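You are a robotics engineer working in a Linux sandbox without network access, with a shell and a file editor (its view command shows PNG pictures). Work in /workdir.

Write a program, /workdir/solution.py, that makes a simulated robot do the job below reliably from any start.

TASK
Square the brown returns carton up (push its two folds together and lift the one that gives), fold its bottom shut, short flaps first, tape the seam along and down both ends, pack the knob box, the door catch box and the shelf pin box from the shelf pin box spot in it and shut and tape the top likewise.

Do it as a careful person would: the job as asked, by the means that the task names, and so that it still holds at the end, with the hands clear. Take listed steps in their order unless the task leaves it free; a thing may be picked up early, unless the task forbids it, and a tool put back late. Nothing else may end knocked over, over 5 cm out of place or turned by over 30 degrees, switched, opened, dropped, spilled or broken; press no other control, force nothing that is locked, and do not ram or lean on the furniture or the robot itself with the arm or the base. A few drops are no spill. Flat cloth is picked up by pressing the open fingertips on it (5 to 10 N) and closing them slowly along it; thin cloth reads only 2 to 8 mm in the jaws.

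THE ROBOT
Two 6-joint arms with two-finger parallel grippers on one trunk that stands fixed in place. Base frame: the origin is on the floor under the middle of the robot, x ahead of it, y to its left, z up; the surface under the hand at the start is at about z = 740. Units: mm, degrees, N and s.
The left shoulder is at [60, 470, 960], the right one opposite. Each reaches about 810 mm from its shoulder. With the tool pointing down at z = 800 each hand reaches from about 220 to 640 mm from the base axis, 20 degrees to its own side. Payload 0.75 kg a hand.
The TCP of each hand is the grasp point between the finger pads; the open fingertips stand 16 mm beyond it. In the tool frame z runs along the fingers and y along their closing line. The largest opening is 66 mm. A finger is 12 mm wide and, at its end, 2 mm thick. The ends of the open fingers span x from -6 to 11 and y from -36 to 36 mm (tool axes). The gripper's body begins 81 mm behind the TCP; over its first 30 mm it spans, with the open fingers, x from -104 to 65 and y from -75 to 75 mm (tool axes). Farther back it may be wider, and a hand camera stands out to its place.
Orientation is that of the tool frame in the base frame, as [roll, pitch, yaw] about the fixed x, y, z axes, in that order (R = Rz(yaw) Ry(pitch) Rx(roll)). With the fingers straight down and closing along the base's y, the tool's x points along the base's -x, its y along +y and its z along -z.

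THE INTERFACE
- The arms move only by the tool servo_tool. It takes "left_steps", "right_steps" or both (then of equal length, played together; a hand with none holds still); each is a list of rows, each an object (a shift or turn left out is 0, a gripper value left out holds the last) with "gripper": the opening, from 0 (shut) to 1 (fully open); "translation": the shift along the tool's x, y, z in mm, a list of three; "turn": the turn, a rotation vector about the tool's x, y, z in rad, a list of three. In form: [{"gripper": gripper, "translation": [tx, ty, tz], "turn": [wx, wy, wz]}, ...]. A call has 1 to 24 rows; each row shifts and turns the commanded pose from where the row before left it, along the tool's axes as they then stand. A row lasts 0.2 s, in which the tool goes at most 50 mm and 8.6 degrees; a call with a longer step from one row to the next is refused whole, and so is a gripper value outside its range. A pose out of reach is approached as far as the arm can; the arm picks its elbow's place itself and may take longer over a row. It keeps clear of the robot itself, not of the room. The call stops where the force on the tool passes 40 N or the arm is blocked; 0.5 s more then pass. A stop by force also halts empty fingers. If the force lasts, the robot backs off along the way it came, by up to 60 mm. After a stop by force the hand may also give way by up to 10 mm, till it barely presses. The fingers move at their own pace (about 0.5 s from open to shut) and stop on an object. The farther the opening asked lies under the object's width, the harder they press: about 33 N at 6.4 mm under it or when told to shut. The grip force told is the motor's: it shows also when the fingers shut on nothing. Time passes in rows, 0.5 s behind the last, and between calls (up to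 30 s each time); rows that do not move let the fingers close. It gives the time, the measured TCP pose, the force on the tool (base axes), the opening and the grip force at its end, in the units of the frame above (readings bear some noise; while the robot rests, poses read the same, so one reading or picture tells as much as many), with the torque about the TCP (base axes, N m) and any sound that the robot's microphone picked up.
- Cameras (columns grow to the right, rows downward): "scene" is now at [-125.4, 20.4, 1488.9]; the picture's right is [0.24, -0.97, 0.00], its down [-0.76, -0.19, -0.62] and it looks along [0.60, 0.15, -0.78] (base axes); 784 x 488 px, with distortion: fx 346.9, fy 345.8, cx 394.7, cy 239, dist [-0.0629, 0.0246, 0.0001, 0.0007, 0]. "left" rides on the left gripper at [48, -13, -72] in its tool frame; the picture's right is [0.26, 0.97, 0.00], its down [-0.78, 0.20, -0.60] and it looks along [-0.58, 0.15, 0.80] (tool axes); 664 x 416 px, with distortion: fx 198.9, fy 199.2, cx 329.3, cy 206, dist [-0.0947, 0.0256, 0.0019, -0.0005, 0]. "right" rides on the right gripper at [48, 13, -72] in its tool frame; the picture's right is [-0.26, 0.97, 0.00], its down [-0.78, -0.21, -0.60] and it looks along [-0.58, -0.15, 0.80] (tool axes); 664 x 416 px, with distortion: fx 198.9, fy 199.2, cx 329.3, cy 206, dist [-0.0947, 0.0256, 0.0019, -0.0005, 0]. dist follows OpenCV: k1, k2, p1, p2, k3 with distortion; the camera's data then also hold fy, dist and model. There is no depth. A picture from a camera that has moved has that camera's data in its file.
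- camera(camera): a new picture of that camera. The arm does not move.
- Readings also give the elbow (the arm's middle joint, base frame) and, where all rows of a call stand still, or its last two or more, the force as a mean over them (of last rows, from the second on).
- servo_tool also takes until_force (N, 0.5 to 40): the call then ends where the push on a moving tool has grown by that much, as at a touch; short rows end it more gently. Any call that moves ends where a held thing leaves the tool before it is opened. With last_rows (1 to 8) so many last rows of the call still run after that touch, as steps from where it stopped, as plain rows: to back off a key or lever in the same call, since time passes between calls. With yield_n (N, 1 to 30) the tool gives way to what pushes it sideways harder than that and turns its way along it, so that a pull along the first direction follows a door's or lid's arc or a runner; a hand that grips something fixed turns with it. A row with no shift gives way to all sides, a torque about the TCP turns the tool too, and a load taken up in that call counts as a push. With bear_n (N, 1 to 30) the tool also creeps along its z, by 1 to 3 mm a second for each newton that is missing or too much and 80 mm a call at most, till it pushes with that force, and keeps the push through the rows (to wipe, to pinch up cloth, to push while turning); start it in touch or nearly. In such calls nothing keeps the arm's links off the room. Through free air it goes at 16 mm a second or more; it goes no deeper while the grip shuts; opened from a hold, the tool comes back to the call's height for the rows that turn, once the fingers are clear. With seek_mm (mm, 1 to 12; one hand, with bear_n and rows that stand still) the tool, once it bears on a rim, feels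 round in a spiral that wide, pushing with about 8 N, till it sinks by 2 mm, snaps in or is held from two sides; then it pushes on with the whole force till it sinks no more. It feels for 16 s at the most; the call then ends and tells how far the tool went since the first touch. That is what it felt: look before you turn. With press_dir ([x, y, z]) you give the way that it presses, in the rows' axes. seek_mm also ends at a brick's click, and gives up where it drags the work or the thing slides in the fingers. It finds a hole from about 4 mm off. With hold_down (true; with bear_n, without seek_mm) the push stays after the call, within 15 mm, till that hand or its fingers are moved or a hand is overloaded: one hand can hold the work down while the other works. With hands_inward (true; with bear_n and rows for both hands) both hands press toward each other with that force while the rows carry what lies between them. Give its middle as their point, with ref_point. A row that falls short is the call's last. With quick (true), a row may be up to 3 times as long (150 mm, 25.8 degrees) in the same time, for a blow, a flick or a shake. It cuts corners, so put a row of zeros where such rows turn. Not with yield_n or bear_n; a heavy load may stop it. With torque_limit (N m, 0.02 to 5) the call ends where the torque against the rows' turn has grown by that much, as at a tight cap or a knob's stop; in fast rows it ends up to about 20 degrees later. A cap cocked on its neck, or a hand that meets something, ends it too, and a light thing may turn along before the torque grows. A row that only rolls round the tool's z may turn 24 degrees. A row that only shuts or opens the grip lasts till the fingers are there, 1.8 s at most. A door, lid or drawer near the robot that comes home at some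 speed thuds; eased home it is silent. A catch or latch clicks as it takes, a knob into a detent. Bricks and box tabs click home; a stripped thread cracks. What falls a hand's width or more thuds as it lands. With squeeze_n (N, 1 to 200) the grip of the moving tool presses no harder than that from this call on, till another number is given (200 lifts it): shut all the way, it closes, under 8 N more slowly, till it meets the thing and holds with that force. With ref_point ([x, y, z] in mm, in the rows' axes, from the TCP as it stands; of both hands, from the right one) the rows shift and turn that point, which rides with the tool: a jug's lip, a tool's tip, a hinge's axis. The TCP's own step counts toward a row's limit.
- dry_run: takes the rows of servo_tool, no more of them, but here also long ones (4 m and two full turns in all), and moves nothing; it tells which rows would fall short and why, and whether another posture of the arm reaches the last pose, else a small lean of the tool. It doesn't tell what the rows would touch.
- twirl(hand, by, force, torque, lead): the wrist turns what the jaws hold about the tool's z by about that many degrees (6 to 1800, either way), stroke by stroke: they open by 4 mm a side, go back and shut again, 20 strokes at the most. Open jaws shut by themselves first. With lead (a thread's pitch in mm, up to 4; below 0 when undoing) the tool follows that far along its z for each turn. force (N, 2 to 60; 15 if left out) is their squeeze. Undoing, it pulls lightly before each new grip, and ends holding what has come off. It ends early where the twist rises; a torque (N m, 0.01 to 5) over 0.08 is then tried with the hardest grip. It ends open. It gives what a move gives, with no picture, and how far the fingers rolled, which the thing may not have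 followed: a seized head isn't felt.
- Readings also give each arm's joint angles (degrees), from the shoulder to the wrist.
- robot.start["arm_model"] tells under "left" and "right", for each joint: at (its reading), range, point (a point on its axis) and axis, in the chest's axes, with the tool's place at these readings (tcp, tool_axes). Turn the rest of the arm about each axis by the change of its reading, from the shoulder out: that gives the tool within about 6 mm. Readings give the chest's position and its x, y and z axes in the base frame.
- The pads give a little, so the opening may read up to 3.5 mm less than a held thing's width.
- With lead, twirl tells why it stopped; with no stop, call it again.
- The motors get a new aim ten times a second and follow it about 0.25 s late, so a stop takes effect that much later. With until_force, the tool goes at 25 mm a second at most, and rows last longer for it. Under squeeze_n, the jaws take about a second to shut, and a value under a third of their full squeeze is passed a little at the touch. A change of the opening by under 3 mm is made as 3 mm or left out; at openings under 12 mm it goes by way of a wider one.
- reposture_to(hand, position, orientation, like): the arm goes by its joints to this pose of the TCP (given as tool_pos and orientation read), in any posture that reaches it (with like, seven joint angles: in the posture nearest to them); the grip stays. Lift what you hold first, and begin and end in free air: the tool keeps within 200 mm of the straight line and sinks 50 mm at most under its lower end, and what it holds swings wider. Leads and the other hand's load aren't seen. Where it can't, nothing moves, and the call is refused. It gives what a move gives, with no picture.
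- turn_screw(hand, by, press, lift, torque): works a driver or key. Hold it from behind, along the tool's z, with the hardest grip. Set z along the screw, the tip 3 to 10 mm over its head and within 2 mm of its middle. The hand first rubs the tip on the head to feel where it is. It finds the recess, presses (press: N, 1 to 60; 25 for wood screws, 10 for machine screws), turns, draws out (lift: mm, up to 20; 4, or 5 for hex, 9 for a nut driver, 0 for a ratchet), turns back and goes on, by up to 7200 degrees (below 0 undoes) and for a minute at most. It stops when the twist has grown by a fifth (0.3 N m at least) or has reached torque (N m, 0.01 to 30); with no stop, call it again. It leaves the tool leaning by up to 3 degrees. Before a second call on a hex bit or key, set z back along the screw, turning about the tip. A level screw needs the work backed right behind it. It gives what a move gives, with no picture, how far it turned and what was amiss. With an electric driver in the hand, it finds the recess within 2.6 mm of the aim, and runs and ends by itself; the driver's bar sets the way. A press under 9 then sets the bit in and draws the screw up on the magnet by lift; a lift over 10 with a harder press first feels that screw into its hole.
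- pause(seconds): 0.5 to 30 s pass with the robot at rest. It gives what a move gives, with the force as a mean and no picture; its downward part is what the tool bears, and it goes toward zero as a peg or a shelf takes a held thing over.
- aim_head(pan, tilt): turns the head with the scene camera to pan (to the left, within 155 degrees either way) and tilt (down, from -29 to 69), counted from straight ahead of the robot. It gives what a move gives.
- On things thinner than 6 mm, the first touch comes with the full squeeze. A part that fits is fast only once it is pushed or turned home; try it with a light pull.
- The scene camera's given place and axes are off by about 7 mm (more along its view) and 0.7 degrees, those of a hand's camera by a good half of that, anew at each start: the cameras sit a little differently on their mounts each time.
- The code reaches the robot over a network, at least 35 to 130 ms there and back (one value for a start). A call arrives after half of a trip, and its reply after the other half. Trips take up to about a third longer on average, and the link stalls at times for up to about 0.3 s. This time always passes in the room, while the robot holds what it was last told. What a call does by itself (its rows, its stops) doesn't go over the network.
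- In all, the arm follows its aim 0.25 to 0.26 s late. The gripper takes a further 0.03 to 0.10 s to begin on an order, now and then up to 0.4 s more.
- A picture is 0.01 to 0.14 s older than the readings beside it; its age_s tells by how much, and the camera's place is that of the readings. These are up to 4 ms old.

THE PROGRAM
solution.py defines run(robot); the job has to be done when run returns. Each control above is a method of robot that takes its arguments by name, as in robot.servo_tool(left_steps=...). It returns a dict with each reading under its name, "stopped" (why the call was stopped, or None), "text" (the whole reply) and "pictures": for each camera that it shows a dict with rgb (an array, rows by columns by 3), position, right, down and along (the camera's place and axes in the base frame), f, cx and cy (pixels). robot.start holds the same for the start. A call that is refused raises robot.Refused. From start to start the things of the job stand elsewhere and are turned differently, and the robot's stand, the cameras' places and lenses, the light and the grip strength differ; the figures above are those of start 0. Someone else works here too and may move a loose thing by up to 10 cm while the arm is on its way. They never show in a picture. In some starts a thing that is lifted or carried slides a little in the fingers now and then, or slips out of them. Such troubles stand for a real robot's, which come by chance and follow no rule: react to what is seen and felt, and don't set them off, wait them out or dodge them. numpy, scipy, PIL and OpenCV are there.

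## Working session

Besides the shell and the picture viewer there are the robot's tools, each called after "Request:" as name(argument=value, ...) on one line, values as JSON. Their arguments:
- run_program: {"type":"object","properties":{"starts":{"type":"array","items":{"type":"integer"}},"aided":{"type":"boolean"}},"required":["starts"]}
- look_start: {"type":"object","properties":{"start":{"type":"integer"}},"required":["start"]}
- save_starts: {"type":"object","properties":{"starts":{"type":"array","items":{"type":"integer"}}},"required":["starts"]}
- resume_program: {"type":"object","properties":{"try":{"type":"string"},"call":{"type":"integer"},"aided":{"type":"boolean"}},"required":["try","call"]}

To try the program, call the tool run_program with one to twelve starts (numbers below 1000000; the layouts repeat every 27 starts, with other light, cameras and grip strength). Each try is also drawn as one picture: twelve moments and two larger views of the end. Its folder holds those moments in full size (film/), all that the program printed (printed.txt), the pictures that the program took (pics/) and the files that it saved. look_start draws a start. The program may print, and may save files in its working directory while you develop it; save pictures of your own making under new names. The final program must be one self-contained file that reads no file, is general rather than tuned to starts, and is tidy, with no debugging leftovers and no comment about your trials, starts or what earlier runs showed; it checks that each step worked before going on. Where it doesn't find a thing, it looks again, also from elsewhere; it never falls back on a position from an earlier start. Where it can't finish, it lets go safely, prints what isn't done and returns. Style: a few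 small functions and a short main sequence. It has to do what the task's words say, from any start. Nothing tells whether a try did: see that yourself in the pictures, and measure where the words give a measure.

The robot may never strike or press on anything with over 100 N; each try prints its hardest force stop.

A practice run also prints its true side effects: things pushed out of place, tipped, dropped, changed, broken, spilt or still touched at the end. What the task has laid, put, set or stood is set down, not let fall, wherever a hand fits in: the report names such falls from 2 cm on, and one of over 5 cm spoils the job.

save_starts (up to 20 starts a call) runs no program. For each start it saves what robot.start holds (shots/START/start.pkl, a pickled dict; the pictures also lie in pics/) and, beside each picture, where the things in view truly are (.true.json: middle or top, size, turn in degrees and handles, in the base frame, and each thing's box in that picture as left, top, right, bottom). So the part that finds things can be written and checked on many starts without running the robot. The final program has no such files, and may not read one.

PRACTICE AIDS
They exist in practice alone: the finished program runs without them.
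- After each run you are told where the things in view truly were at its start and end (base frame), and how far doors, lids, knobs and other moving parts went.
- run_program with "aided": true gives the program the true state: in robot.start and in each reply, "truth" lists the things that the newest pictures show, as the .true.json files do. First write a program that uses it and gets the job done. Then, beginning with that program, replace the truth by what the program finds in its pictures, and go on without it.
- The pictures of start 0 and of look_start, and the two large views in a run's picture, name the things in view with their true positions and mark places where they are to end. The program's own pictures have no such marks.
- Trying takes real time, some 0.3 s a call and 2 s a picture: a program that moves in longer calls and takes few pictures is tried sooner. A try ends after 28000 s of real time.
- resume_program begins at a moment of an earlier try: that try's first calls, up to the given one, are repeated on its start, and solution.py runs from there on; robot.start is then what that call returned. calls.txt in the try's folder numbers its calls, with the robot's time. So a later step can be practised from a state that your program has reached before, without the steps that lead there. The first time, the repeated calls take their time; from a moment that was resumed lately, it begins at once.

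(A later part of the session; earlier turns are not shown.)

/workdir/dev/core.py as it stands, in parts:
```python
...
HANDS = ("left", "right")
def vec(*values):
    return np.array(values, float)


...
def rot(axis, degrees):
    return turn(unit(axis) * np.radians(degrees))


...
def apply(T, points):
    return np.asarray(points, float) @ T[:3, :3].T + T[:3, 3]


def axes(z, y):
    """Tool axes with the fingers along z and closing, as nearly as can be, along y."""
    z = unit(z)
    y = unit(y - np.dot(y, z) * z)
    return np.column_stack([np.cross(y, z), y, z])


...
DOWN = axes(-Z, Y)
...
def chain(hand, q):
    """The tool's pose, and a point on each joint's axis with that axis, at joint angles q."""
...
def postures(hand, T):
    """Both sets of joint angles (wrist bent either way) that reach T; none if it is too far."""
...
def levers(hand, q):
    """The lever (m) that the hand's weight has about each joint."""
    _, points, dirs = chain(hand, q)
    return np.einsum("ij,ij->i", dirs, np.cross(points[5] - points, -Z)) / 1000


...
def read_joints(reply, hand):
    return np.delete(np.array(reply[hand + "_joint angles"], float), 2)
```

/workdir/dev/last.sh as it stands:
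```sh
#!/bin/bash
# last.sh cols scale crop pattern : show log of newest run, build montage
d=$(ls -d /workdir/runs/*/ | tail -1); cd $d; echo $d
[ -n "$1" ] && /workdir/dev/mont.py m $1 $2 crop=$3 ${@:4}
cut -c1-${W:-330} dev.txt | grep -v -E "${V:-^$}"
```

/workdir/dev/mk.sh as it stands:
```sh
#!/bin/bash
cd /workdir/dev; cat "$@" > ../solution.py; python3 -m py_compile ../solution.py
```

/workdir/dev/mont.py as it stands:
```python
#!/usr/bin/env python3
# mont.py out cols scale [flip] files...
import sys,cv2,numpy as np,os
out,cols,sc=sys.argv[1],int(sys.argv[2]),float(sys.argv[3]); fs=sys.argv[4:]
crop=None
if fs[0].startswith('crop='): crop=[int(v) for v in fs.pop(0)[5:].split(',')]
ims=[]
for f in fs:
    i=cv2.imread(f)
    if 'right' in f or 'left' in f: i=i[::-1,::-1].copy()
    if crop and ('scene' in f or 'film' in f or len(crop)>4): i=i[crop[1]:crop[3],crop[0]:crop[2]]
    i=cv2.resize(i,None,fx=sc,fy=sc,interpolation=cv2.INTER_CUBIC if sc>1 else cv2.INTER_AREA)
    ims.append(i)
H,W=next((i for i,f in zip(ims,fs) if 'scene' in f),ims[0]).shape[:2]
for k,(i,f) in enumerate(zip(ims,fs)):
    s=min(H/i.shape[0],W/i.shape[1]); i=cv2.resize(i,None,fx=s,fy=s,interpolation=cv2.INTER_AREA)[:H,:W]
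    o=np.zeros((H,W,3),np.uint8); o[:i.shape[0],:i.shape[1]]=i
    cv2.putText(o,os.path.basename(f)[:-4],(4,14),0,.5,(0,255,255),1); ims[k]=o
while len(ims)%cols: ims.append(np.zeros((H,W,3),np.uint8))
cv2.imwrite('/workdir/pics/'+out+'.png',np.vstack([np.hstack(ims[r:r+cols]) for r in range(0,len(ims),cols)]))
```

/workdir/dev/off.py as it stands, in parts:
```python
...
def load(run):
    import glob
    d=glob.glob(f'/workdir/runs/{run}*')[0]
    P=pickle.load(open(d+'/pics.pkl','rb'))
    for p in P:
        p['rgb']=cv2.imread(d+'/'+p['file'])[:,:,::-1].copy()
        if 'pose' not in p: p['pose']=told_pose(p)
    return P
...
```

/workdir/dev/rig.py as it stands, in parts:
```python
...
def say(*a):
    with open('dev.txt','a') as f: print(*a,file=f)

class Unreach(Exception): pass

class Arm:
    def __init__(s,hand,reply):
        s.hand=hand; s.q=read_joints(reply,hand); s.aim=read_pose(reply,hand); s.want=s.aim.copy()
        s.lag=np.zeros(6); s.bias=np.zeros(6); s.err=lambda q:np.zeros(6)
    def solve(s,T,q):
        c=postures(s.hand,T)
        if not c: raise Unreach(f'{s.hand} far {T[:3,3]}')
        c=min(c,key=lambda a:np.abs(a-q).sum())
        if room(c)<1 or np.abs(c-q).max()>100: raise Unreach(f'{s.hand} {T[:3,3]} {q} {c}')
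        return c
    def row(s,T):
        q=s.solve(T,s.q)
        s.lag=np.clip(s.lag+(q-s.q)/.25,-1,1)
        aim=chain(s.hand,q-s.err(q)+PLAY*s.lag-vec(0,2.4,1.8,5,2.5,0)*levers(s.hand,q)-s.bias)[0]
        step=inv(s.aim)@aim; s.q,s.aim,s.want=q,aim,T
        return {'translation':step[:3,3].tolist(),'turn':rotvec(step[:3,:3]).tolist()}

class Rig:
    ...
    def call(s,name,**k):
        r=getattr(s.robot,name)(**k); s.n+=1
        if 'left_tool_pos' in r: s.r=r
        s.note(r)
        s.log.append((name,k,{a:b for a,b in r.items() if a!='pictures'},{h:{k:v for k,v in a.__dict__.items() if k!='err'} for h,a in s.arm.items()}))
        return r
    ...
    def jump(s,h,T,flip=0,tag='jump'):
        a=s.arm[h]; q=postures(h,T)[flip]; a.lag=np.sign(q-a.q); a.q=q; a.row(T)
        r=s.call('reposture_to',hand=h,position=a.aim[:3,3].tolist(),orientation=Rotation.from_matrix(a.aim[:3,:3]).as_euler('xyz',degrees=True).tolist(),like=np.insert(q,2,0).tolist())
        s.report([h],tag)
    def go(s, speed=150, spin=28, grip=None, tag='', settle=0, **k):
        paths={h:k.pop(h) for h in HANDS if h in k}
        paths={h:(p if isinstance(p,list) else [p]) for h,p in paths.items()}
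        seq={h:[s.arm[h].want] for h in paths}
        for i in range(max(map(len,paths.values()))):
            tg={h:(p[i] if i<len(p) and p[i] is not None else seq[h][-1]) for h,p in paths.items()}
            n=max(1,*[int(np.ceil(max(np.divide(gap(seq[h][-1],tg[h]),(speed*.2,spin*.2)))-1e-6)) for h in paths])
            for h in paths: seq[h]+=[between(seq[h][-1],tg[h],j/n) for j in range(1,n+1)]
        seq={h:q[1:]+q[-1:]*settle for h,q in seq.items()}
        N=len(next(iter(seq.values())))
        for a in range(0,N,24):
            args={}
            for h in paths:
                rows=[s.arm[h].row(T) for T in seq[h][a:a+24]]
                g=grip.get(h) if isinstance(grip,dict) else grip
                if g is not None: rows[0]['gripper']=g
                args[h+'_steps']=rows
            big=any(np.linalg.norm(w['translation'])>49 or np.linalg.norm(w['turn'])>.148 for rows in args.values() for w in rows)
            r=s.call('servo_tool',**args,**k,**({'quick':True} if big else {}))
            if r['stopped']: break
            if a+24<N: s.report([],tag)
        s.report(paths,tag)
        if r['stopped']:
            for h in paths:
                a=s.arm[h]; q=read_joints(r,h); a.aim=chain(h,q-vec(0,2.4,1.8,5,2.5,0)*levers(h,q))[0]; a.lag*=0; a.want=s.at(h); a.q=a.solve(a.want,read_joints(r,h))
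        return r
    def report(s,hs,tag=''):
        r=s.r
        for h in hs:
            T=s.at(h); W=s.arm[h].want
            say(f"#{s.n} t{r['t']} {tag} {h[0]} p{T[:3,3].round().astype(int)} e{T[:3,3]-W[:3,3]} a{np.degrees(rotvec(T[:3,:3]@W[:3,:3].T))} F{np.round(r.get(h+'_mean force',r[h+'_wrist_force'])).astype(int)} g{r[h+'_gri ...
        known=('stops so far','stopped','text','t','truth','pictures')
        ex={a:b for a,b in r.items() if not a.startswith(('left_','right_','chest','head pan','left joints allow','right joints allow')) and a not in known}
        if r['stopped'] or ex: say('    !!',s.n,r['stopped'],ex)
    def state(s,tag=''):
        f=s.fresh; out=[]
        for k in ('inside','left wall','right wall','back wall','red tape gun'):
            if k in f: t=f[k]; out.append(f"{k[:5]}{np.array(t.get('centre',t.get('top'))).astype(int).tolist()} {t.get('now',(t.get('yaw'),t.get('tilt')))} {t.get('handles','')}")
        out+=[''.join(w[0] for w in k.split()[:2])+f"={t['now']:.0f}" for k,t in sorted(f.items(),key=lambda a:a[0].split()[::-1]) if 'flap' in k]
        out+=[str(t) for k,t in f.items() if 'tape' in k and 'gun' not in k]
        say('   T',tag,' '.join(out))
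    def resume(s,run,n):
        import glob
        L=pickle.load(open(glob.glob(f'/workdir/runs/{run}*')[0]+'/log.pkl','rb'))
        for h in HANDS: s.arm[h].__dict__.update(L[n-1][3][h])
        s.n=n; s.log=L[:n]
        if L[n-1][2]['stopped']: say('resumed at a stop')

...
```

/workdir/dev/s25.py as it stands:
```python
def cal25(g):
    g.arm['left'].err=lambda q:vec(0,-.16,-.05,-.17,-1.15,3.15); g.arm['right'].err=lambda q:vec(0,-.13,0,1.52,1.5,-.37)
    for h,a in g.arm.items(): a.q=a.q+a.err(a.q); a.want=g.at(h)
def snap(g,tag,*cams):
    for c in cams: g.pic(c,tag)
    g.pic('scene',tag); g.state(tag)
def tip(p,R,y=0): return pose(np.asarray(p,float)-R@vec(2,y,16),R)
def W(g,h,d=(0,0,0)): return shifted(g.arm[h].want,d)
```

```bash
cd /workdir/dev; W=400 ./last.sh | grep -E "RES|!!|Error|Unreach"
```

```text
RES A [[0.0, 2.0, 750.0, 11.9, -0.8], [8.0, 2.0, 750.0, 12.1, -1.7], [14.0, 2.0, 750.0, 12.8, 2.8], [16.0, 2.0, 750.0, 12.0, 19.8], [20.0, 2.0, 750.0, 11.8, 23.8], [25.0, 2.0, 750.0, 11.8, 23.8], [30.0, 2.0, 750.0, 11.9, 24.4], [36.0, 2.0, 750.0, 13.2, 24.8], [42.0, 2.0, 750.0, 13.2, 25.1]]
RES B [[0.0, 2.0, 750.0, 12.1, 1.8], [8.0, 2.0, 750.0, 12.7, 1.0], [14.0, 2.0, 754.0, 12.6, 1.5], [16.0, 2.0, 750.0, 12.2, 21.1], [20.0, 2.0, 750.0, 11.9, 25.6], [25.0, 2.0, 750.0, 12.1, 25.7], [30.0, 2.0, 750.0, 12.1, 26.2], [36.0, 2.0, 750.0, 12.5, 25.8], [42.0, 2.0, 750.0, 13.3, 26.7]]
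    !! 66 stopped in row 5 (left hand): the force on the tool passed its limit at 40 N (the readings are from after the stop); the commanded pose is now the measured one {'stopped in row 5 (left hand)': 'the force on the tool passed its limit at 40 N (the readings are from after the stop); the commanded pose is now the measured one'}
RES C [[0.0, 2.0, 750.0, 11.6, 5.3], [8.0, 2.0, 750.0, 12.2, 6.0], [14.0, 2.0, 750.0, 12.1, 11.0], [16.0, 2.0, 750.0, 12.5, 25.7], [20.0, 2.0, 750.0, 11.6, 32.7], [25.0, 2.0, 750.0, 11.6, 32.6], [30.0, 2.0, 750.0, 12.3, 32.8], [36.0, 2.0, 750.0, 11.6, 32.9], [42.0, 2.0, 750.0, 12.7, 34.5]]
RES D [[0.0, 2.0, 750.0, 11.6, -5.7], [8.0, 2.0, 750.0, 11.4, -5.1], [14.0, 2.0, 750.0, 12.0, -3.1], [16.0, 2.0, 750.0, 11.9, 13.4], [20.0, 2.0, 750.0, 11.9, 17.0], [25.0, 2.0, 750.0, 12.7, 17.1], [30.0, 2.0, 750.0, 13.1, 17.9], [36.0, 2.0, 750.0, 12.7, 19.4], [42.0, 2.0, 750.0, 13.5, 20.6]]
RES E [[0.0, 2.0, 750.0, -0.4, -1.3], [8.0, 2.0, 750.0, -0.9, -1.4], [14.0, 2.0, 750.0, -0.7, -0.3], [16.0, 2.0, 767.0, -1.3, -1.0], [20.0, 2.0, 771.0, -1.3, -1.3], [25.0, 2.0, 771.0, -1.0, -1.4], [30.0, 2.0, 771.0, -1.4, -1.7], [36.0, 2.6, 771.0, -0.8, -1.4], [42.0, 9.2, 771.0, -1.3, -1.0]]
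    !! 115 stopped in row 3 (left hand): the force on the tool passed its limit at 40 N (the readings are from after the stop); the commanded pose is now the measured one {'stopped in row 3 (left hand)': 'the force on the tool passed its limit at 40 N (the readings are from after the stop); the commanded pose is now the measured one'}
RES F [[0.0, 2.0, 749.0, -0.7, -1.1], [8.0, 2.0, 750.0, -1.0, -1.7], [14.0, 2.0, 750.0, -1.3, -1.6], [16.0, 2.0, 764.0, -1.0, -1.5]]
RES G [[0.0, 2.0, 750.0, -1.2, -2.7], [8.0, 2.0, 750.0, -0.5, -4.0], [14.0, 2.0, 750.0, -1.4, -4.2], [16.0, 2.0, 764.0, -1.2, -4.1], [20.0, 2.0, 768.0, -1.3, -3.5], [25.0, 2.0, 768.0, -0.8, -3.7], [30.0, 2.0, 768.0, -0.9, -3.4], [36.0, 8.2, 768.0, -1.2, -4.2]]
    !! 135 stopped in row 5 (left hand): the force on the tool passed its limit at 41 N (the readings are from after the stop); the commanded pose is now the measured one {'stopped in row 5 (left hand)': 'the force on the tool passed its limit at 41 N (the readings are from after the stop); the commanded pose is now the measured one'}
RES H [[0.0, 2.0, 750.0, 15.2, 2.9], [8.0, 2.0, 750.0, 13.2, 2.1], [14.0, 2.0, 750.0, 12.7, 8.7], [16.0, 2.0, 750.0, 13.1, 24.3], [20.0, 2.0, 750.0, 12.7, 26.9], [25.0, 2.0, 750.0, 11.9, 28.5], [30.0, 2.0, 750.0, 11.3, 29.6], [36.0, 2.0, 750.0, 11.6, 29.9], [42.0, 2.0, 750.0, 11.4, 28.0]]
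```

```bash
cd /workdir/dev; cat > an4.py <<'E'
exec(open('core.py').read())
import pickle
np.set_printoptions(precision=2,suppress=True,linewidth=200)
for h in HANDS:
    D=[]
    for run in ('013_start25','014_start25','012_start25'):
        L=pickle.load(open(f'/workdir/runs/{run}/log.pkl','rb'))
        ok=True
        for name,k,r,arms in L[(0 if run.startswith('013') else 32):]:
            if name=='reposture_to' and k['hand']==h: ok=True
            if r['stopped']: ok=False
            if name!='servo_tool' or not ok: continue
            q=read_joints(r,h); c=postures(h,arms[h]['aim']); qc=min(c,key=lambda a:np.abs(a-q).sum())
            T,P,A=chain(h,q); F=np.array(r[h+'_wrist_force']); M=np.array(r[h+'_ft_torque'])
            tau=np.einsum('ij,ij->i',A,np.cross((T[:3,3]-P)/1000,F)+M)
            D.append((q-qc,tau,levers(h,q)))
    D=np.array(D); print(h,len(D))
    for j in range(6):
        A=np.column_stack([D[:,1,j],D[:,2,j],np.ones(len(D))]); c,*_=np.linalg.lstsq(A,D[:,0,j],rcond=1e-6)
        print(j,'deg/Nm, lever, const',c,'K',57.3/c[0],'res',np.std(A@c-D[:,0,j]).round(3),'tau range',D[:,1,j].min().round(2),D[:,1,j].max().round(2))
E
python3 an4.py
```

```text
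left 156
0 deg/Nm, lever, const [ 0.39  0.   -0.07] K 148.04046820907516 res 0.212 tau range -8.21 4.01
1 deg/Nm, lever, const [ 0.31 -0.09  0.83] K 185.45870202473048 res 0.653 tau range -8.41 3.29
2 deg/Nm, lever, const [ 0.16  2.13 -0.2 ] K 350.36947568095286 res 0.206 tau range -5.08 8.68
3 deg/Nm, lever, const [ 0.65  3.78 -0.06] K 88.48214456195056 res 0.254 tau range -2.38 1.35
4 deg/Nm, lever, const [0.09 3.32 0.25] K 659.4333623365043 res 0.297 tau range -1.61 4.76
5 deg/Nm, lever, const [ 3.6   0.   -0.04] K 15.93035871689849 res 0.446 tau range -0.3 0.5
right 156
0 deg/Nm, lever, const [ 0.37  0.   -0.05] K 154.2495862166201 res 0.195 tau range -8.23 1.02
1 deg/Nm, lever, const [ 0.48 -5.01  2.81] K 120.48094946003998 res 0.542 tau range -7.74 6.9
2 deg/Nm, lever, const [0.17 1.11 0.  ] K 339.05286409842876 res 0.185 tau range -2.6 9.12
3 deg/Nm, lever, const [ 0.62  0.12 -0.09] K 92.9486370858341 res 0.319 tau range -2.68 0.33
4 deg/Nm, lever, const [0.14 1.51 0.12] K 402.30750765442383 res 0.24 tau range -2.39 3.04
5 deg/Nm, lever, const [ 1.96  0.   -0.1 ] K 29.27225971966427 res 0.438 tau range -0.13 0.13
```

```bash
cd /workdir/dev; python3 - <<'E'
s=open('rig.py').read()
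s=s.replace("s.lag=np.zeros(6); s.bias=np.zeros(6);","s.lag=np.zeros(6); s.bias=np.zeros(6); s.push=np.zeros(3);")
s=s.replace("""    def row(s,T):
        q=s.solve(T,s.q)""","""    def row(s,T,push=None):
        if push is not None: s.push=push
        q=s.solve(T,s.q); _,P,A=chain(s.hand,q)
        give=GIVE*np.einsum('ij,ij->i',A,np.cross((apply(T,(0,0,12))-P)/1000,s.push))""")
s=s.replace("*levers(s.hand,q)-s.bias)[0]","*levers(s.hand,q)-s.bias+give)[0]")
s=s.replace("class Unreach","GIVE=vec(.38,.28,.18,.63,.3,2.5)\nclass Unreach")
s=s.replace("grip=None, tag='', settle=0, **k):","grip=None, tag='', settle=0, push={}, **k):")
s=s.replace("""        seq={h:q[1:]+q[-1:]*settle for h,q in seq.items()}
""","""        F={h:list(np.linspace(s.arm[h].push,push.get(h,s.arm[h].push),len(q))) for h,q in seq.items()}
        seq={h:list(zip(q[1:]+q[-1:]*settle,F[h][1:]+F[h][-1:]*settle)) for h,q in seq.items()}
""")
s=s.replace("rows=[s.arm[h].row(T) for T in","rows=[s.arm[h].row(*T) for T in")
s=s.replace("a.lag=np.sign(q-a.q); a.q=q; a.row(T)","a.lag=np.sign(q-a.q); a.q=q; a.row(T,np.zeros(3))")
s=s.replace("a.lag*=0; a.want","a.lag*=0; a.push=np.zeros(3); a.want")
s=s.replace("say('    !!',s.n,r['stopped'],ex)","say('    !!',s.n,(r['stopped'] or '')[:110],{a:b for a,b in ex.items() if not a.startswith('stopped')})")
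open('rig.py','w').write(s)
E
cat >> s25.py <<'E'
def folds(g):
    b,l=g.truth['back wall'],g.truth['left wall']
    return 2*np.array(l['centre'])-l['pivot'],np.array(b['pivot'])
def theta(g): return 180-g.truth['back wall']['now']
E
cat > e8.py <<'E'
def main(g):
    cal25(g); g.resume('008',32); snap(g,'s')
    a,b=folds(g)
    L=lambda y,z=743.5,t=30: tip((a[0],a[1]+y,z),rot(X,-t)@DOWN,-2)
    Rr=lambda y,z=749,t=25: tip((b[0],b[1]+y,z),rot(X,t)@DOWN,2)
    g.jump('left',L(10,800)); g.jump('right',Rr(-10,800))
    g.go(left=L(10),right=Rr(-10),speed=60)
    def sq(f,up=0): return {'left':vec(0,-f,f*up),'right':vec(0,f,-f*up)}
    g.go(left=L(0),right=Rr(0),speed=30)
    g.go(left=L(-1),right=Rr(1),speed=2,push=sq(7),tag='f7')
    g.go(left=L(-1),right=Rr(2,780),speed=40,push=sq(8,.07),tag='lift'); g.state()
    for f in (11,14,17,20,23,26):
        g.go(left=[L(-1)]*2,right=[Rr(2,780)]*2,push=sq(f,.08),tag=f'f{f}'); say(theta(g))
        if theta(g)>5: break
    for th,f in ((20,10),(30,6),(45,4),(60,4),(75,3),(90,3)):
        c,s=np.cos(np.radians(th)),np.sin(np.radians(th)); dy=-90*(1-c)
        g.go(left=L(dy,744,30+15*(1-c)),right=Rr(dy+170*(1-c),744+170*s,25+15*(1-c)),push=sq(f,170*s/(240+170*c)),speed=60,tag=f'th{th}'); snap(g,f'th{th}')
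    g.go(left=W(g,'left',(0,25,20)),right=W(g,'right',(0,-50,30)),push=sq(0),speed=60); snap(g,'rel')
    g.call('pause',seconds=5); snap(g,'rel5')
E
./mk.sh core.py rig.py s25.py e8.py
```

```text
(no output)
```

Request:
resume_program(try="008_start25", call=32, aided=true)

```text
start 25: the program ran to its end; ended at 82 s after 26 calls; force stops 0; side effects: none; picture: runs/015_start25/film.png
truly, at the start (base frame, mm): knob box middle [308.0, 162.0, 759.0], turned 34.0 degrees; brown returns carton inside top [365.0, -105.0, 828.0], turned -90.0 degrees; door catch box middle [406.0, 102.0, 755.0], turned 98.0 degrees; shelf pin box middle [520.0, 120.0, 757.0], turned -81.0 degrees; brown returns carton back wall middle [410.0, -275.0, 752.0], turned to 178.0 degrees (shut 90.0, open 0.0); brown returns carton back bottom flap middle [316.0, -275.0, 752.0], turned to 0.0 degrees (shut 90.0, open 0.0); brown returns carton back top flap middle [504.0, -275.0, 752.0], turned to 0.0 degrees (shut 90.0, open 0.0); brown returns carton left wall middle [410.0, -70.0, 749.0], turned to 2.0 degrees (shut 90.0, open 0.0); brown returns carton front bottom flap middle [316.0, -105.0, 742.0], turned to 0.0 degrees (shut 90.0, open 0.0); brown returns carton front top flap middle [504.0, -105.0, 742.0], turned to 0.0 degrees (shut 90.0, open 0.0); brown returns carton left bottom flap middle [320.0, -70.0, 749.0], turned to 0.0 degrees (shut 90.0, open 0.0); brown returns carton left top flap middle [500.0, -70.0, 749.0], turned to 0.0 degrees (shut 90.0, open 0.0); red tape gun middle [420.0, -550.0, 769.0], turned 10.0 degrees; carton leaflet middle [780.0, -190.0, 873.0], turned -90.0 degrees
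truly, at the end (base frame, mm): brown returns carton middle [381.0, 15.0, 742.0], turned -91.0 degrees; knob box middle [282.0, 351.0, 759.0], turned -91.0 degrees; brown returns carton inside top [336.0, 16.0, 828.0], turned -91.0 degrees; door catch box middle [379.0, 355.0, 755.0], turned 90.0 degrees; shelf pin box middle [474.0, 357.0, 757.0], turned -90.0 degrees; brown returns carton left wall middle [382.0, 57.0, 778.0], turned to 22.3 degrees (shut 90.0, open 0.0); brown returns carton left bottom flap middle [292.0, 59.0, 778.0], turned to 0.0 degrees (shut 90.0, open 0.0); brown returns carton left top flap middle [472.0, 55.0, 778.0], turned to 0.0 degrees (shut 90.0, open 0.0); brown returns carton back wall middle [378.0, -142.0, 810.0], turned to 157.7 degrees (shut 90.0, open 0.0); brown returns carton back top flap middle [472.0, -144.0, 810.0], turned to 0.0 degrees (shut 90.0, open 0.0); brown returns carton front bottom flap middle [287.0, 17.0, 742.0], turned to 0.2 degrees (shut 90.0, open 0.0); brown returns carton front top flap middle [475.0, 13.0, 742.0], turned to 0.8 degrees (shut 90.0, open 0.0); brown returns carton back bottom flap middle [284.0, -141.0, 810.0], turned to 0.0 degrees (shut 90.0, open 0.0); brown returns carton right bottom flap middle [287.0, -183.0, 774.0], turned to 0.0 degrees (shut 90.0, open 0.0); carton leaflet middle [780.0, -190.0, 873.0], turned -90.0 degrees; red tape gun middle [420.0, -550.0, 769.0], turned 10.0 degrees
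truly, parts that move: brown returns carton back wall turns from 90 (shut) to 0 (open) degrees: 178 at the start, 89.9 to 178 on the way, 157.7 at the end; brown returns carton back bottom flap turns from 90 (shut) to 0 (open) degrees: 0 at the start, 0 to 0 on the way, 0 at the end; brown returns carton back top flap turns from 90 (shut) to 0 (open) degrees: 0 at the start, 0 to 0 on the way, 0 at the end; brown returns carton left wall turns from 90 (shut) to 0 (open) degrees: 2 at the start, 2 to 90.2 on the way, 22.3 at the end; brown returns carton front bottom flap turns from 90 (shut) to 0 (open) degrees: 0 at the start, 0 to 0.2 on the way, 0.2 at the end; brown returns carton front top flap turns from 90 (shut) to 0 (open) degrees: 0 at the start, 0 to 0.8 on the way, 0.8 at the end; brown returns carton left bottom flap turns from 90 (shut) to 0 (open) degrees: 0 at the start, 0 to 0 on the way, 0 at the end; brown returns carton left top flap turns from 90 (shut) to 0 (open) degrees: 0 at the start, 0 to 0 on the way, 0 at the end
```

```bash
cd /workdir/dev; W=170 ./last.sh 4 0.8 190,110,590,370 'p*th[3679]*' 'p*rel*' 
```

```text
/workdir/runs/015_start25/
   T s insid[342, 95, 828] (-91.0, None)  left [387, 130, 749] 2.0  back [385, -75, 752] 178.0  red t[420, -550, 769] (10.0, 0) [[331.0, -583.0, 769.0]] bb=0 fb=0 lb=0 bt
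#34 t57.5 jump l p[390 235 812] e[-0.4  0.1 -1.2] a[0.1 0.5 0.1] F[ 8 -4 -5] g0.0 q[ 22  22 119  49  39 -19]
#35 t58.8 jump r p[ 385 -214  811] e[-0.8 -0.3 -2.2] a[-0.3  0.1  0.1] F[ 8  4 -4] g0.0 q[ 28  22 116  37  35  -2]
#36 t60.3  l p[389 237 756] e[-1.2  2.  -0.7] a[0.4 0.4 0. ] F[-9  7 11] g0.0 q[ 22  31 119  58  34 -32]
#36 t60.3  r p[ 385 -215  761] e[-1.2 -1.7 -1.8] a[-0.   0.4 -0.1] F[-1 -1  4] g0.0 q[ 28  30 116  46  29 -12]
#37 t61.3  l p[393 228 756] e[ 3.3  3.4 -0.1] a[0.1 0.1 0.8] F[-8 12 13] g0.0 q[ 23  31 118  59  33 -30]
#37 t61.3  r p[ 387 -202  762] e[ 0.9  1.4 -0.5] a[-0.2 -0.  -0.2] F[-6 -4  5] g0.0 q[ 29  30 115  45  29 -10]
#38 t62.5 f7 l p[392 222 756] e[ 1.7 -1.3 -0.1] a[ 0.1 -0.1  0.3] F[-6 11  6] g0.0 q[ 24  31 118  59  33 -30]
#38 t62.5 f7 r p[ 387 -200  762] e[ 0.6  2.8 -0.4] a[-0.1 -0.2  0.3] F[ -7 -10   4] g0.0 q[ 30  30 114  45  29 -10]
#39 t63.8 lift l p[391 222 756] e[ 1.1 -2.  -0.7] a[ 0.  -0.3 -0.2] F[-4 10  4] g0.0 q[ 24  32 118  59  33 -31]
#39 t63.8 lift r p[ 387 -199  792] e[ 0.9  2.2 -1.8] a[-0.1  0.2  0.3] F[ 0 -8 -6] g0.0 q[ 30  26 114  40  33  -4]
   T  insid[342, 100, 837] (-91.0, None)  left [387, 129, 755] 2.0  back [386, -76, 772] 178.0  red t[420, -550, 769] (10.0, 0) [[331.0, -583.0, 769.0]] bb=0 fb=0 lb=0 bt
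#40 t64.8 f11 l p[392 222 756] e[ 1.7 -2.1 -0.4] a[ 0.  -0.2  0.2] F[-8 14  4] g0.0 q[ 24  32 117  59  33 -30]
#40 t64.8 f11 r p[ 387 -199  793] e[ 0.9  2.2 -0.7] a[-0.2  0.2  0.2] F[  0 -10  -7] g0.0 q[ 30  26 114  39  33  -3]
2.0
#41 t65.7 f14 l p[392 222 756] e[ 1.6 -2.  -0.5] a[ 0.1 -0.1  0.2] F[-6 17  5] g0.0 q[ 24  32 117  59  33 -30]
#41 t65.7 f14 r p[ 388 -199  794] e[1.7 2.5 0.3] a[-0.2  0.   0.3] F[  5 -12  -5] g0.0 q[ 30  26 114  39  33  -3]
2.0
#42 t66.8 f17 l p[391 220 756] e[ 1.4 -3.5 -0.2] a[ 0.1 -0.3 -0.1] F[-6 18  2] g0.0 q[ 24  32 117  59  33 -30]
#42 t66.8 f17 r p[ 388 -198  796] e[2.3 3.5 2.1] a[ 0.1 -0.3  0.5] F[  3 -14  -4] g0.0 q[ 30  26 114  39  33  -4]
13.199999999999989
#43 t67.8 th20 l p[391 218 757] e[ 1.2 -1.9  0.1] a[ 0.3 -0.5 -0.5] F[-6 11  3] g0.0 q[ 24  32 117  60  33 -32]
#43 t67.8 th20 r p[ 386 -195  815] e[-0.1  3.5 -0.6] a[0.  0.  0.7] F[ 0 -9 -5] g0.0 q[ 30  23 114  38  35  -1]
   T th20 insid[342, 89, 829] (-91.0, None)  left [387, 129, 775] 19.8  back [385, -72, 803] 160.2  red t[420, -550, 769] (10.0, 0) [[331.0, -583.0, 769.0]] bb=-0 fb=0 lb
#45 t69.0 th30 l p[391 212 757] e[ 0.9 -1.4  0.4] a[ 0.2 -0.2 -0.4] F[-7  8  5] g0.0 q[ 25  32 117  62  34 -33]
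#45 t69.0 th30 r p[ 386 -192  841] e[-0.4  1.8 -1.7] a[-0.3  0.2  0.5] F[ 0 -6 -6] g0.0 q[ 30  20 113  36  38   2]
   T th30 insid[341, 83, 830] (-90.0, None)  left [385, 128, 786] 27.5  back [384, -68, 827] 152.5  red t[420, -550, 769] (10.0, 0) [[331.0, -583.0, 769.0]] bb=0 fb=-0 lb
#47 t70.4 th45 l p[390 198 756] e[-0.3 -1.6 -0. ] a[-0.2  0.1 -0.2] F[-7  7  4] g0.0 q[ 26  33 116  68  35 -37]
#47 t70.4 th45 r p[ 386 -181  877] e[ 0.2 -0.1 -0.2] a[-0.3 -0.1  0.5] F[ 0 -2 -6] g0.0 q[ 30  16 111  36  42   5]
   T th45 insid[340, 67, 829] (-90.0, None)  left [384, 126, 804] 43.2  back [384, -56, 864] 136.8  red t[420, -550, 769] (10.0, 0) [[331.0, -583.0, 769.0]] bb=0 fb=0 lb=
#49 t71.7 th60 l p[390 180 755] e[-0.2 -1.6 -0.3] a[-0.1 -0.2 -0.6] F[-6  7  4] g0.0 q[ 27  35 115  74  36 -41]
#49 t71.7 th60 r p[ 387 -163  904] e[0.5 2.1 0.3] a[-0.   0.   0.2] F[ 0 -3 -5] g0.0 q[ 31  14 109  38  45   6]
   T th60 insid[340, 48, 829] (-90.0, None)  left [384, 127, 818] 59.7  back [385, -38, 892] 120.3  bb=0 fb=0 lb=0 rb=0 bt=0 ft=0 lt=0 rt=0
#51 t73.1 th75 l p[391 159 755] e[ 0.5 -1.7 -0.1] a[-0.3  0.  -0.5] F[-5  5  3] g0.0 q[ 28  37 113  80  38 -45]
#51 t73.1 th75 r p[ 386 -144  923] e[-0.1  2.3  2.8] a[-0.1 -0.1  0.5] F[ 0 -3 -4] g0.0 q[ 32  14 107  41  46   6]
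   T th75 insid[340, 25, 830] (-90.0, None)  left [385, 125, 828] 75.3  right[385, -118, 826] 75.3  back [385, -18, 911] 104.7  bb=0 fb=0 lb=0 rb=0 bt=0 ft=0 lt=0 rt=0
#53 t74.2 th90 l p[390 137 754] e[ 0.5 -0.3  0.4] a[ 0.  -0.  -0.4] F[-6  6  3] g0.0 q[ 30  39 112  86  39 -49]
#53 t74.2 th90 r p[ 387 -125  927] e[1.4 1.9 2.3] a[ 0.1 -0.2  0.1] F[-5 -6  4] g0.0 q[ 34  15 106  47  44   3]
   T th90 insid[341, 3, 829] (-90.0, None)  left [385, 125, 831] 90.2  right[386, -119, 829] 90.2  back [385, 3, 916] 89.9  bb=0 fb=0 lb=0 rb=0 bt=0 ft=0 lt=0 rt=0
#55 t75.8  l p[389 164 771] e[-1.2  1.4 -2.7] a[ 0.1  0.6 -0.1] F[ 6 -4 -6] g0.0 q[ 26  35 115  82  41 -48]
#55 t75.8  r p[ 387 -177  954] e[ 0.9  0.2 -1. ] a[-0.1  0.2  0. ] F[ 9  6 -2] g0.0 q[ 27   8 110  45  51   1]
   T rel insid[336, 16, 828] (-91.0, None)  left [382, 57, 778] 22.3  back [378, -142, 810] 157.7  red t[420, -550, 769] (10.0, 0) [[331.0, -583.0, 769.0]] bb=0 fb=0 lb=0
   T rel5 insid[336, 16, 828] (-91.0, None)  left [382, 57, 778] 22.3  back [378, -142, 810] 157.7  red t[420, -550, 769] (10.0, 0) [[331.0, -583.0, 769.0]] bb=0 fb=0 lb=
```

```bash
cd /workdir/dev; cat > e9.py <<'E'
def main(g):
    cal25(g); g.resume('015',53); snap(g,'s')
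    def arc(th,t=15,rad=8,tan=0):
        c,s=np.cos(np.radians(th)),np.sin(np.radians(th))
        return dict(right=tip((385.5,By-170*c,744+170*s),rot(X,t)@DOWN,2),push={'right':rad*vec(0,c,-s)+tan*vec(0,s,c)})
    By=-117
    g.go(**arc(90,tan=1),tag='rad')
    g.go(left=[W(g,'left',(0,25,20)),W(g,'left',(0,170,150))],push={'left':vec(0,0,0)}); snap(g,'one')
    g.call('pause',seconds=20)
    for top in (90,105,120,135,150):
        for th in np.linspace(90,top,4)[1:]:
            g.go(**arc(th,tan=1.5),speed=50,tag=f'{th}')
        snap(g,f'top{top}')
        # come back with the tip beside the wall's upper edge
        P=np.array(g.truth['back wall']['pivot']); th=theta(g); By=P[1]+170*np.cos(np.radians(th)); out=[]
        for t in np.arange(th,20,-8):
            c,s=np.cos(np.radians(t)),np.sin(np.radians(t))
            g.go(right=tip((385.5,By-170*c,742+170*s),rot(X,15)@DOWN,2),push={'right':vec(0,0,0)},speed=50,tag='back'); out.append(round(theta(g)))
            if theta(g)>t+10: break
        g.call('pause',seconds=5); say('RES',top,out,theta(g)); snap(g,f'rest{top}')
        if theta(g)>85: break
        for t in np.linspace(theta(g),90,4): g.go(**arc(t,tan=1,rad=6),speed=50,tag='up')
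E
./mk.sh core.py rig.py s25.py e9.py
```

```text
(no output)
```

Request:
resume_program(try="015_start25", call=53, aided=true)

```text
start 25: the program ran to its end; ended at 217 s after 74 calls; force stops 0; side effects: none; picture: runs/016_start25/film.png
truly, at the start (base frame, mm): knob box middle [308.0, 162.0, 759.0], turned 34.0 degrees; brown returns carton inside top [365.0, -105.0, 828.0], turned -90.0 degrees; door catch box middle [406.0, 102.0, 755.0], turned 98.0 degrees; shelf pin box middle [520.0, 120.0, 757.0], turned -81.0 degrees; brown returns carton back wall middle [410.0, -275.0, 752.0], turned to 178.0 degrees (shut 90.0, open 0.0); brown returns carton back bottom flap middle [316.0, -275.0, 752.0], turned to 0.0 degrees (shut 90.0, open 0.0); brown returns carton back top flap middle [504.0, -275.0, 752.0], turned to 0.0 degrees (shut 90.0, open 0.0); brown returns carton left wall middle [410.0, -70.0, 749.0], turned to 2.0 degrees (shut 90.0, open 0.0); brown returns carton front bottom flap middle [316.0, -105.0, 742.0], turned to 0.0 degrees (shut 90.0, open 0.0); brown returns carton front top flap middle [504.0, -105.0, 742.0], turned to 0.0 degrees (shut 90.0, open 0.0); brown returns carton left bottom flap middle [320.0, -70.0, 749.0], turned to 0.0 degrees (shut 90.0, open 0.0); brown returns carton left top flap middle [500.0, -70.0, 749.0], turned to 0.0 degrees (shut 90.0, open 0.0); red tape gun middle [420.0, -550.0, 769.0], turned 10.0 degrees; carton leaflet middle [780.0, -190.0, 873.0], turned -90.0 degrees
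truly, at the end (base frame, mm): brown returns carton middle [386.0, 44.0, 742.0], turned -90.0 degrees; knob box middle [282.0, 351.0, 759.0], turned -91.0 degrees; brown returns carton inside top [341.0, 44.0, 828.0], turned -90.0 degrees; door catch box middle [379.0, 355.0, 755.0], turned 90.0 degrees; shelf pin box middle [474.0, 357.0, 757.0], turned -90.0 degrees; brown returns carton back wall middle [386.0, -119.0, 793.0], turned to 163.8 degrees (shut 90.0, open 0.0); brown returns carton back top flap middle [480.0, -119.0, 793.0], turned to 0.0 degrees (shut 90.0, open 0.0); brown returns carton back bottom flap middle [292.0, -119.0, 793.0], turned to 0.0 degrees (shut 90.0, open 0.0); brown returns carton right bottom flap middle [296.0, -158.0, 765.0], turned to 0.0 degrees (shut 90.0, open 0.0); brown returns carton left wall middle [386.0, 83.0, 769.0], turned to 16.2 degrees (shut 90.0, open 0.0); brown returns carton front top flap middle [480.0, 44.0, 742.0], turned to 0.0 degrees (shut 90.0, open 0.0); brown returns carton left top flap middle [476.0, 83.0, 769.0], turned to 0.0 degrees (shut 90.0, open 0.0); brown returns carton front bottom flap middle [292.0, 44.0, 742.0], turned to 0.0 degrees (shut 90.0, open 0.0); brown returns carton left bottom flap middle [296.0, 83.0, 769.0], turned to 0.0 degrees (shut 90.0, open 0.0); carton leaflet middle [780.0, -190.0, 873.0], turned -90.0 degrees
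truly, parts that move: brown returns carton back wall turns from 90 (shut) to 0 (open) degrees: 178 at the start, 89.9 to 178 on the way, 163.8 at the end; brown returns carton back bottom flap turns from 90 (shut) to 0 (open) degrees: 0 at the start, 0 to 0 on the way, 0 at the end; brown returns carton back top flap turns from 90 (shut) to 0 (open) degrees: 0 at the start, 0 to 0 on the way, 0 at the end; brown returns carton left wall turns from 90 (shut) to 0 (open) degrees: 2 at the start, 2 to 90.2 on the way, 16.2 at the end; brown returns carton front bottom flap turns from 90 (shut) to 0 (open) degrees: 0 at the start, 0 to 0 on the way, 0 at the end; brown returns carton front top flap turns from 90 (shut) to 0 (open) degrees: 0 at the start, 0 to 0 on the way, 0 at the end; brown returns carton left bottom flap turns from 90 (shut) to 0 (open) degrees: 0 at the start, 0 to 0 on the way, 0 at the end; brown returns carton left top flap turns from 90 (shut) to 0 (open) degrees: 0 at the start, 0 to 0 on the way, 0 at the end
```

```bash
cd /workdir/dev; W=150 V=' back r| up r' ./last.sh 4 0.8 190,110,590,370 'p*one*' 'p*top*' 'p*rest*'; head -3 ../runs/015_start25/calls.txt | cut -c1-200; tail -2 ../runs/015_start25/calls.txt | cut -c1-200
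```

```text
/workdir/runs/016_start25/
   T s insid[341, 3, 829] (-90.0, None)  left [385, 125, 831] 90.2  right[386, -119, 829] 90.2  back [385, 3, 916] 89.9  bb=0 fb=0 lb=0 rb=0 bt=0 ft=0
#55 t75.9 rad r p[ 388 -121  929] e[0.2 1.9 0.4] a[ 0.1  0.2 -0.2] F[-7 -7  8] g0.0 q[42 20 89 11 60 37]
#56 t78.3  l p[392 306 904] e[ 2.3 -1.3  0.3] a[-0.1  0.2  0.1] F[-1  0 -5] g0.0 q[  4  10 122  55  61 -34]
   T one insid[341, 3, 829] (-90.0, None)  left [385, 124, 829] 89.2  right[386, -120, 829] 89.2  back [385, 1, 915] 90.8  bb=0 fb=0 lb=0 rb=0 bt=0 ft
#59 t99.7 90.0 r p[ 388 -120  930] e[0.7 3.2 0.7] a[-0.2  0.1  0.1] F[-2 -3 11] g0.0 q[42 21 88 11 60 38]
#60 t100.5 90.0 r p[ 388 -120  930] e[0.7 3.2 0.7] a[-0.2  0.1  0. ] F[-2 -3 10] g0.0 q[42 21 88 11 60 38]
#61 t101.2 90.0 r p[ 388 -120  930] e[0.7 3.2 0.7] a[-0.2  0.1  0. ] F[-2 -3 11] g0.0 q[42 21 88 11 60 38]
   T top90 insid[341, 3, 828] (-90.0, None)  left [385, 124, 829] 89.4  right[387, -119, 829] 89.4  back [386, 2, 915] 90.6  bb=0 fb=0 lb=0 rb=0 bt=0 
RES 90 [90, 79, 70, 33, 33, 33, 33, 33, 33] 32.69999999999999
   T rest90 insid[341, 20, 828] (-90.0, None)  left [386, 70, 791] 32.7  back [387, -123, 837] 147.3  red t[420, -550, 769] (10.0, 0) [[331.0, -583.0,
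#78 t124.4 95.0 r p[ 386 -108  918] e[ -1.5  -0.4 -10.4] a[-0.8  0.8  0.2] F[-7 -8  0] g0.0 q[44 23 87 11 60 39]
#79 t125.3 100.0 r p[385 -94 916] e[ -2.1  -0.9 -10.8] a[-1.5  0.9  0.1] F[-8 -8 -2] g0.0 q[45 25 84 10 61 41]
#80 t126.3 105.0 r p[386 -80 911] e[ -1.3  -1.9 -11.8] a[-1.6  0.9  0.1] F[-8 -8 -1] g0.0 q[46 28 81 10 62 42]
   T top105 insid[341, 20, 828] (-90.0, None)  left [386, 70, 791] 32.7  back [387, -123, 837] 147.3  bb=0 fb=0 lb=0 rb=0 bt=0 ft=0 lt=0
RES 105 [30, 30] 30.0
   T rest105 insid[341, 20, 828] (-90.0, None)  left [386, 68, 788] 30.0  back [387, -127, 831] 150.0  red t[420, -550, 769] (10.0, 0) [[331.0, -583.0
#90 t145.0 100.0 r p[387 -78 914] e[ -0.7  -1.8 -12.4] a[-1.3  0.7  0. ] F[-8 -8 -1] g0.0 q[46 28 80 10 62 42]
#91 t146.1 110.0 r p[387 -52 906] e[ -0.4  -4.2 -13.2] a[-1.5  0.7  0.1] F[-8 -8 -2] g0.0 q[48 32 74  9 63 45]
#92 t147.4 120.0 r p[389 -27 893] e[  1.6  -6.1 -12.8] a[-1.6  0.7  0.1] F[ -7 -11  -1] g0.0 q[50 37 68  8 64 47]
   T top120 insid[342, 27, 828] (-90.0, None)  left [386, 78, 792] 33.4  back [387, -114, 839] 146.6  bb=0 fb=0 lb=0 rb=0 bt=0 ft=0 lt=0
RES 120 [31, 31] 30.599999999999994
   T rest120 insid[342, 27, 828] (-90.0, None)  left [386, 75, 789] 30.6  back [387, -119, 832] 149.4  red t[420, -550, 769] (10.0, 0) [[331.0, -583.0
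#102 t167.4 105.0 r p[387 -57 912] e[ -0.1  -2.9 -11.6] a[-1.5  0.7  0. ] F[-8 -8 -2] g0.0 q[48 31 75  9 63 45]
#103 t169.0 120.0 r p[390 -19 893] e[  2.4  -6.  -13.2] a[-1.6  0.7 -0. ] F[ -8 -11  -1] g0.0 q[51 38 66  8 65 48]
#104 t170.6 135.0 r p[390  15 865] e[  3.   -7.5 -14.1] a[-2.   0.7 -0.5] F[ -9 -13  -1] g0.0 q[53 46 56  7 66 51]
   T top135 insid[342, 35, 828] (-89.0, None)  left [386, 86, 792] 33.5  back [388, -106, 839] 146.5  bb=0 fb=0 lb=0 rb=0 bt=0 ft=0 lt=0
RES 135 [30, 30] 29.80000000000001
   T rest135 insid[342, 35, 828] (-89.0, None)  left [386, 83, 788] 29.8  back [388, -112, 830] 150.2  red t[420, -550, 769] (10.0, 0) [[331.0, -583.0
#115 t191.8 110.0 r p[388 -36 905] e[  0.3  -3.6 -13.2] a[-1.7  0.9 -0.1] F[ -8 -10  -1] g0.0 q[50 35 70  8 65 47]
#116 t193.6 130.0 r p[390  11 876] e[  2.9  -7.7 -13.5] a[-1.8  1.  -0.6] F[-10 -12  -1] g0.0 q[53 45 56  8 67 51]
#117 t195.3 150.0 r p[393  48 831] e[  5.8  -8.6 -13. ] a[-1.8  0.9 -0.6] F[-10 -15   0] g0.0 q[55 57 42  7 69 54]
   T top150 insid[342, 44, 828] (-90.0, None)  left [386, 91, 787] 29.0  back [387, -104, 828] 151.0  bb=0 fb=0 lb=0 rb=0 bt=0 ft=0 lt=0
RES 150 [21, 18] 17.900000000000006
   T rest150 insid[341, 42, 828] (-90.0, None)  left [386, 81, 772] 17.9  back [386, -120, 798] 162.1  red t[420, -550, 769] (10.0, 0) [[331.0, -583.0
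1 1.1 s aim_head
2 2.5 s reposture_to
3 3.6 s reposture_to
57 81.5 s pause
58 81.5 s camera
```

```bash
cd /workdir/dev; cat > e9.py <<'E'
def main(g):
    cal25(g); g.resume('015',53); snap(g,'s')
    def arc(th,t=15,rad=8,tan=0):
        c,s=np.cos(np.radians(th)),np.sin(np.radians(th))
        return dict(right=tip((385.5,By-170*c,744+170*s),rot(X,t)@DOWN,2),push={'right':rad*vec(0,c,-s)+tan*vec(0,s,c)})
    By=-117
    g.go(**arc(90,tan=1),tag='rad')
    g.go(left=[W(g,'left',(0,25,20)),W(g,'left',(0,100,80))],push={'left':vec(0,0,0)}); snap(g,'one')
    for th,tan in ((92,2),(95,3),(100,3)):
        g.go(**arc(th,rad=10,tan=tan),speed=30,tag=f'{th}'); g.state()
    P=np.array(g.truth['back wall']['pivot']); th=theta(g); By=P[1]+170*np.cos(np.radians(th))
    g.go(**arc(90,tan=1),tag='rad')
    H=np.array(g.truth['left bottom flap']['pivot']); say(H)
    def fl(a,r=65,off=4):
        c,s=np.cos(np.radians(a)),np.sin(np.radians(a)); n=vec(-s,c,0)
        return tip(H+r*vec(-c,-s,0)+off*n,axes(-n*np.sin(1.2)-Z*np.cos(1.2),np.cross(Z,-n)) if 0 else rot(Z,min(a,110)*.55)@rot(X,-65)@rot(Z,-90)@DOWN)
    g.jump('left',fl(0,off=30))
    for top in (30,60,90,110,130):
        g.go(left=[fl(a) for a in range(0,top+1,10)],speed=80,tag=f'fl{top}'); snap(g,f'fl{top}')
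        g.go(left=[fl(a) for a in range(top,-1,-10)],speed=80,tag=f'bk{top}'); snap(g,f'bk{top}')
E
./mk.sh core.py rig.py s25.py e9.py
```

```text
(no output)
```

Request:
resume_program(try="015_start25", call=53, aided=true)

```text
start 25: the program ran to its end; ended at 87 s after 13 calls; force stops 0; side effects: returns right is still touched; returns back is still touched; picture: runs/017_start25/film.png
truly, at the start (base frame, mm): knob box middle [308.0, 162.0, 759.0], turned 34.0 degrees; brown returns carton inside top [365.0, -105.0, 828.0], turned -90.0 degrees; door catch box middle [406.0, 102.0, 755.0], turned 98.0 degrees; shelf pin box middle [520.0, 120.0, 757.0], turned -81.0 degrees; brown returns carton back wall middle [410.0, -275.0, 752.0], turned to 178.0 degrees (shut 90.0, open 0.0); brown returns carton back bottom flap middle [316.0, -275.0, 752.0], turned to 0.0 degrees (shut 90.0, open 0.0); brown returns carton back top flap middle [504.0, -275.0, 752.0], turned to 0.0 degrees (shut 90.0, open 0.0); brown returns carton left wall middle [410.0, -70.0, 749.0], turned to 2.0 degrees (shut 90.0, open 0.0); brown returns carton front bottom flap middle [316.0, -105.0, 742.0], turned to 0.0 degrees (shut 90.0, open 0.0); brown returns carton front top flap middle [504.0, -105.0, 742.0], turned to 0.0 degrees (shut 90.0, open 0.0); brown returns carton left bottom flap middle [320.0, -70.0, 749.0], turned to 0.0 degrees (shut 90.0, open 0.0); brown returns carton left top flap middle [500.0, -70.0, 749.0], turned to 0.0 degrees (shut 90.0, open 0.0); red tape gun middle [420.0, -550.0, 769.0], turned 10.0 degrees; carton leaflet middle [780.0, -190.0, 873.0], turned -90.0 degrees
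truly, at the end (base frame, mm): brown returns carton middle [383.0, 1.0, 742.0], turned -88.0 degrees; knob box middle [282.0, 351.0, 759.0], turned -91.0 degrees; door catch box middle [379.0, 355.0, 755.0], turned 90.0 degrees; shelf pin box middle [474.0, 357.0, 757.0], turned -90.0 degrees; brown returns carton left bottom flap middle [289.0, 111.0, 829.0], turned to 7.2 degrees (shut 90.0, open 0.0); brown returns carton right wall middle [388.0, -124.0, 829.0], turned to 88.1 degrees (shut 90.0, open 0.0); brown returns carton left wall middle [378.0, 120.0, 829.0], turned to 88.1 degrees (shut 90.0, open 0.0); brown returns carton back wall middle [383.0, -5.0, 915.0], turned to 91.9 degrees (shut 90.0, open 0.0); brown returns carton right top flap middle [478.0, -120.0, 828.0], turned to 0.0 degrees (shut 90.0, open 0.0); brown returns carton right bottom flap middle [298.0, -127.0, 828.0], turned to 0.0 degrees (shut 90.0, open 0.0); brown returns carton back top flap middle [477.0, -1.0, 915.0], turned to 0.0 degrees (shut 90.0, open 0.0); brown returns carton back bottom flap middle [289.0, -9.0, 915.0], turned to 0.0 degrees (shut 90.0, open 0.0); brown returns carton front bottom flap middle [289.0, -3.0, 742.0], turned to 0.0 degrees (shut 90.0, open 0.0); brown returns carton left top flap middle [468.0, 124.0, 829.0], turned to 0.0 degrees (shut 90.0, open 0.0); carton leaflet middle [780.0, -190.0, 873.0], turned -90.0 degrees; red tape gun middle [420.0, -550.0, 769.0], turned 10.0 degrees
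truly, parts that move: brown returns carton back wall turns from 90 (shut) to 0 (open) degrees: 178 at the start, 80.3 to 178 on the way, 91.9 at the end; brown returns carton back bottom flap turns from 90 (shut) to 0 (open) degrees: 0 at the start, 0 to 0 on the way, 0 at the end; brown returns carton back top flap turns from 90 (shut) to 0 (open) degrees: 0 at the start, 0 to 0 on the way, 0 at the end; brown returns carton left wall turns from 90 (shut) to 0 (open) degrees: 2 at the start, 2 to 99.7 on the way, 88.1 at the end; brown returns carton front bottom flap turns from 90 (shut) to 0 (open) degrees: 0 at the start, 0 to 0 on the way, 0 at the end; brown returns carton front top flap turns from 90 (shut) to 0 (open) degrees: 0 at the start, 0 to 0 on the way, 0 at the end; brown returns carton left bottom flap turns from 90 (shut) to 0 (open) degrees: 0 at the start, 0 to 21.7 on the way, 7.2 at the end; brown returns carton left top flap turns from 90 (shut) to 0 (open) degrees: 0 at the start, 0 to 0 on the way, 0 at the end
EXC
```

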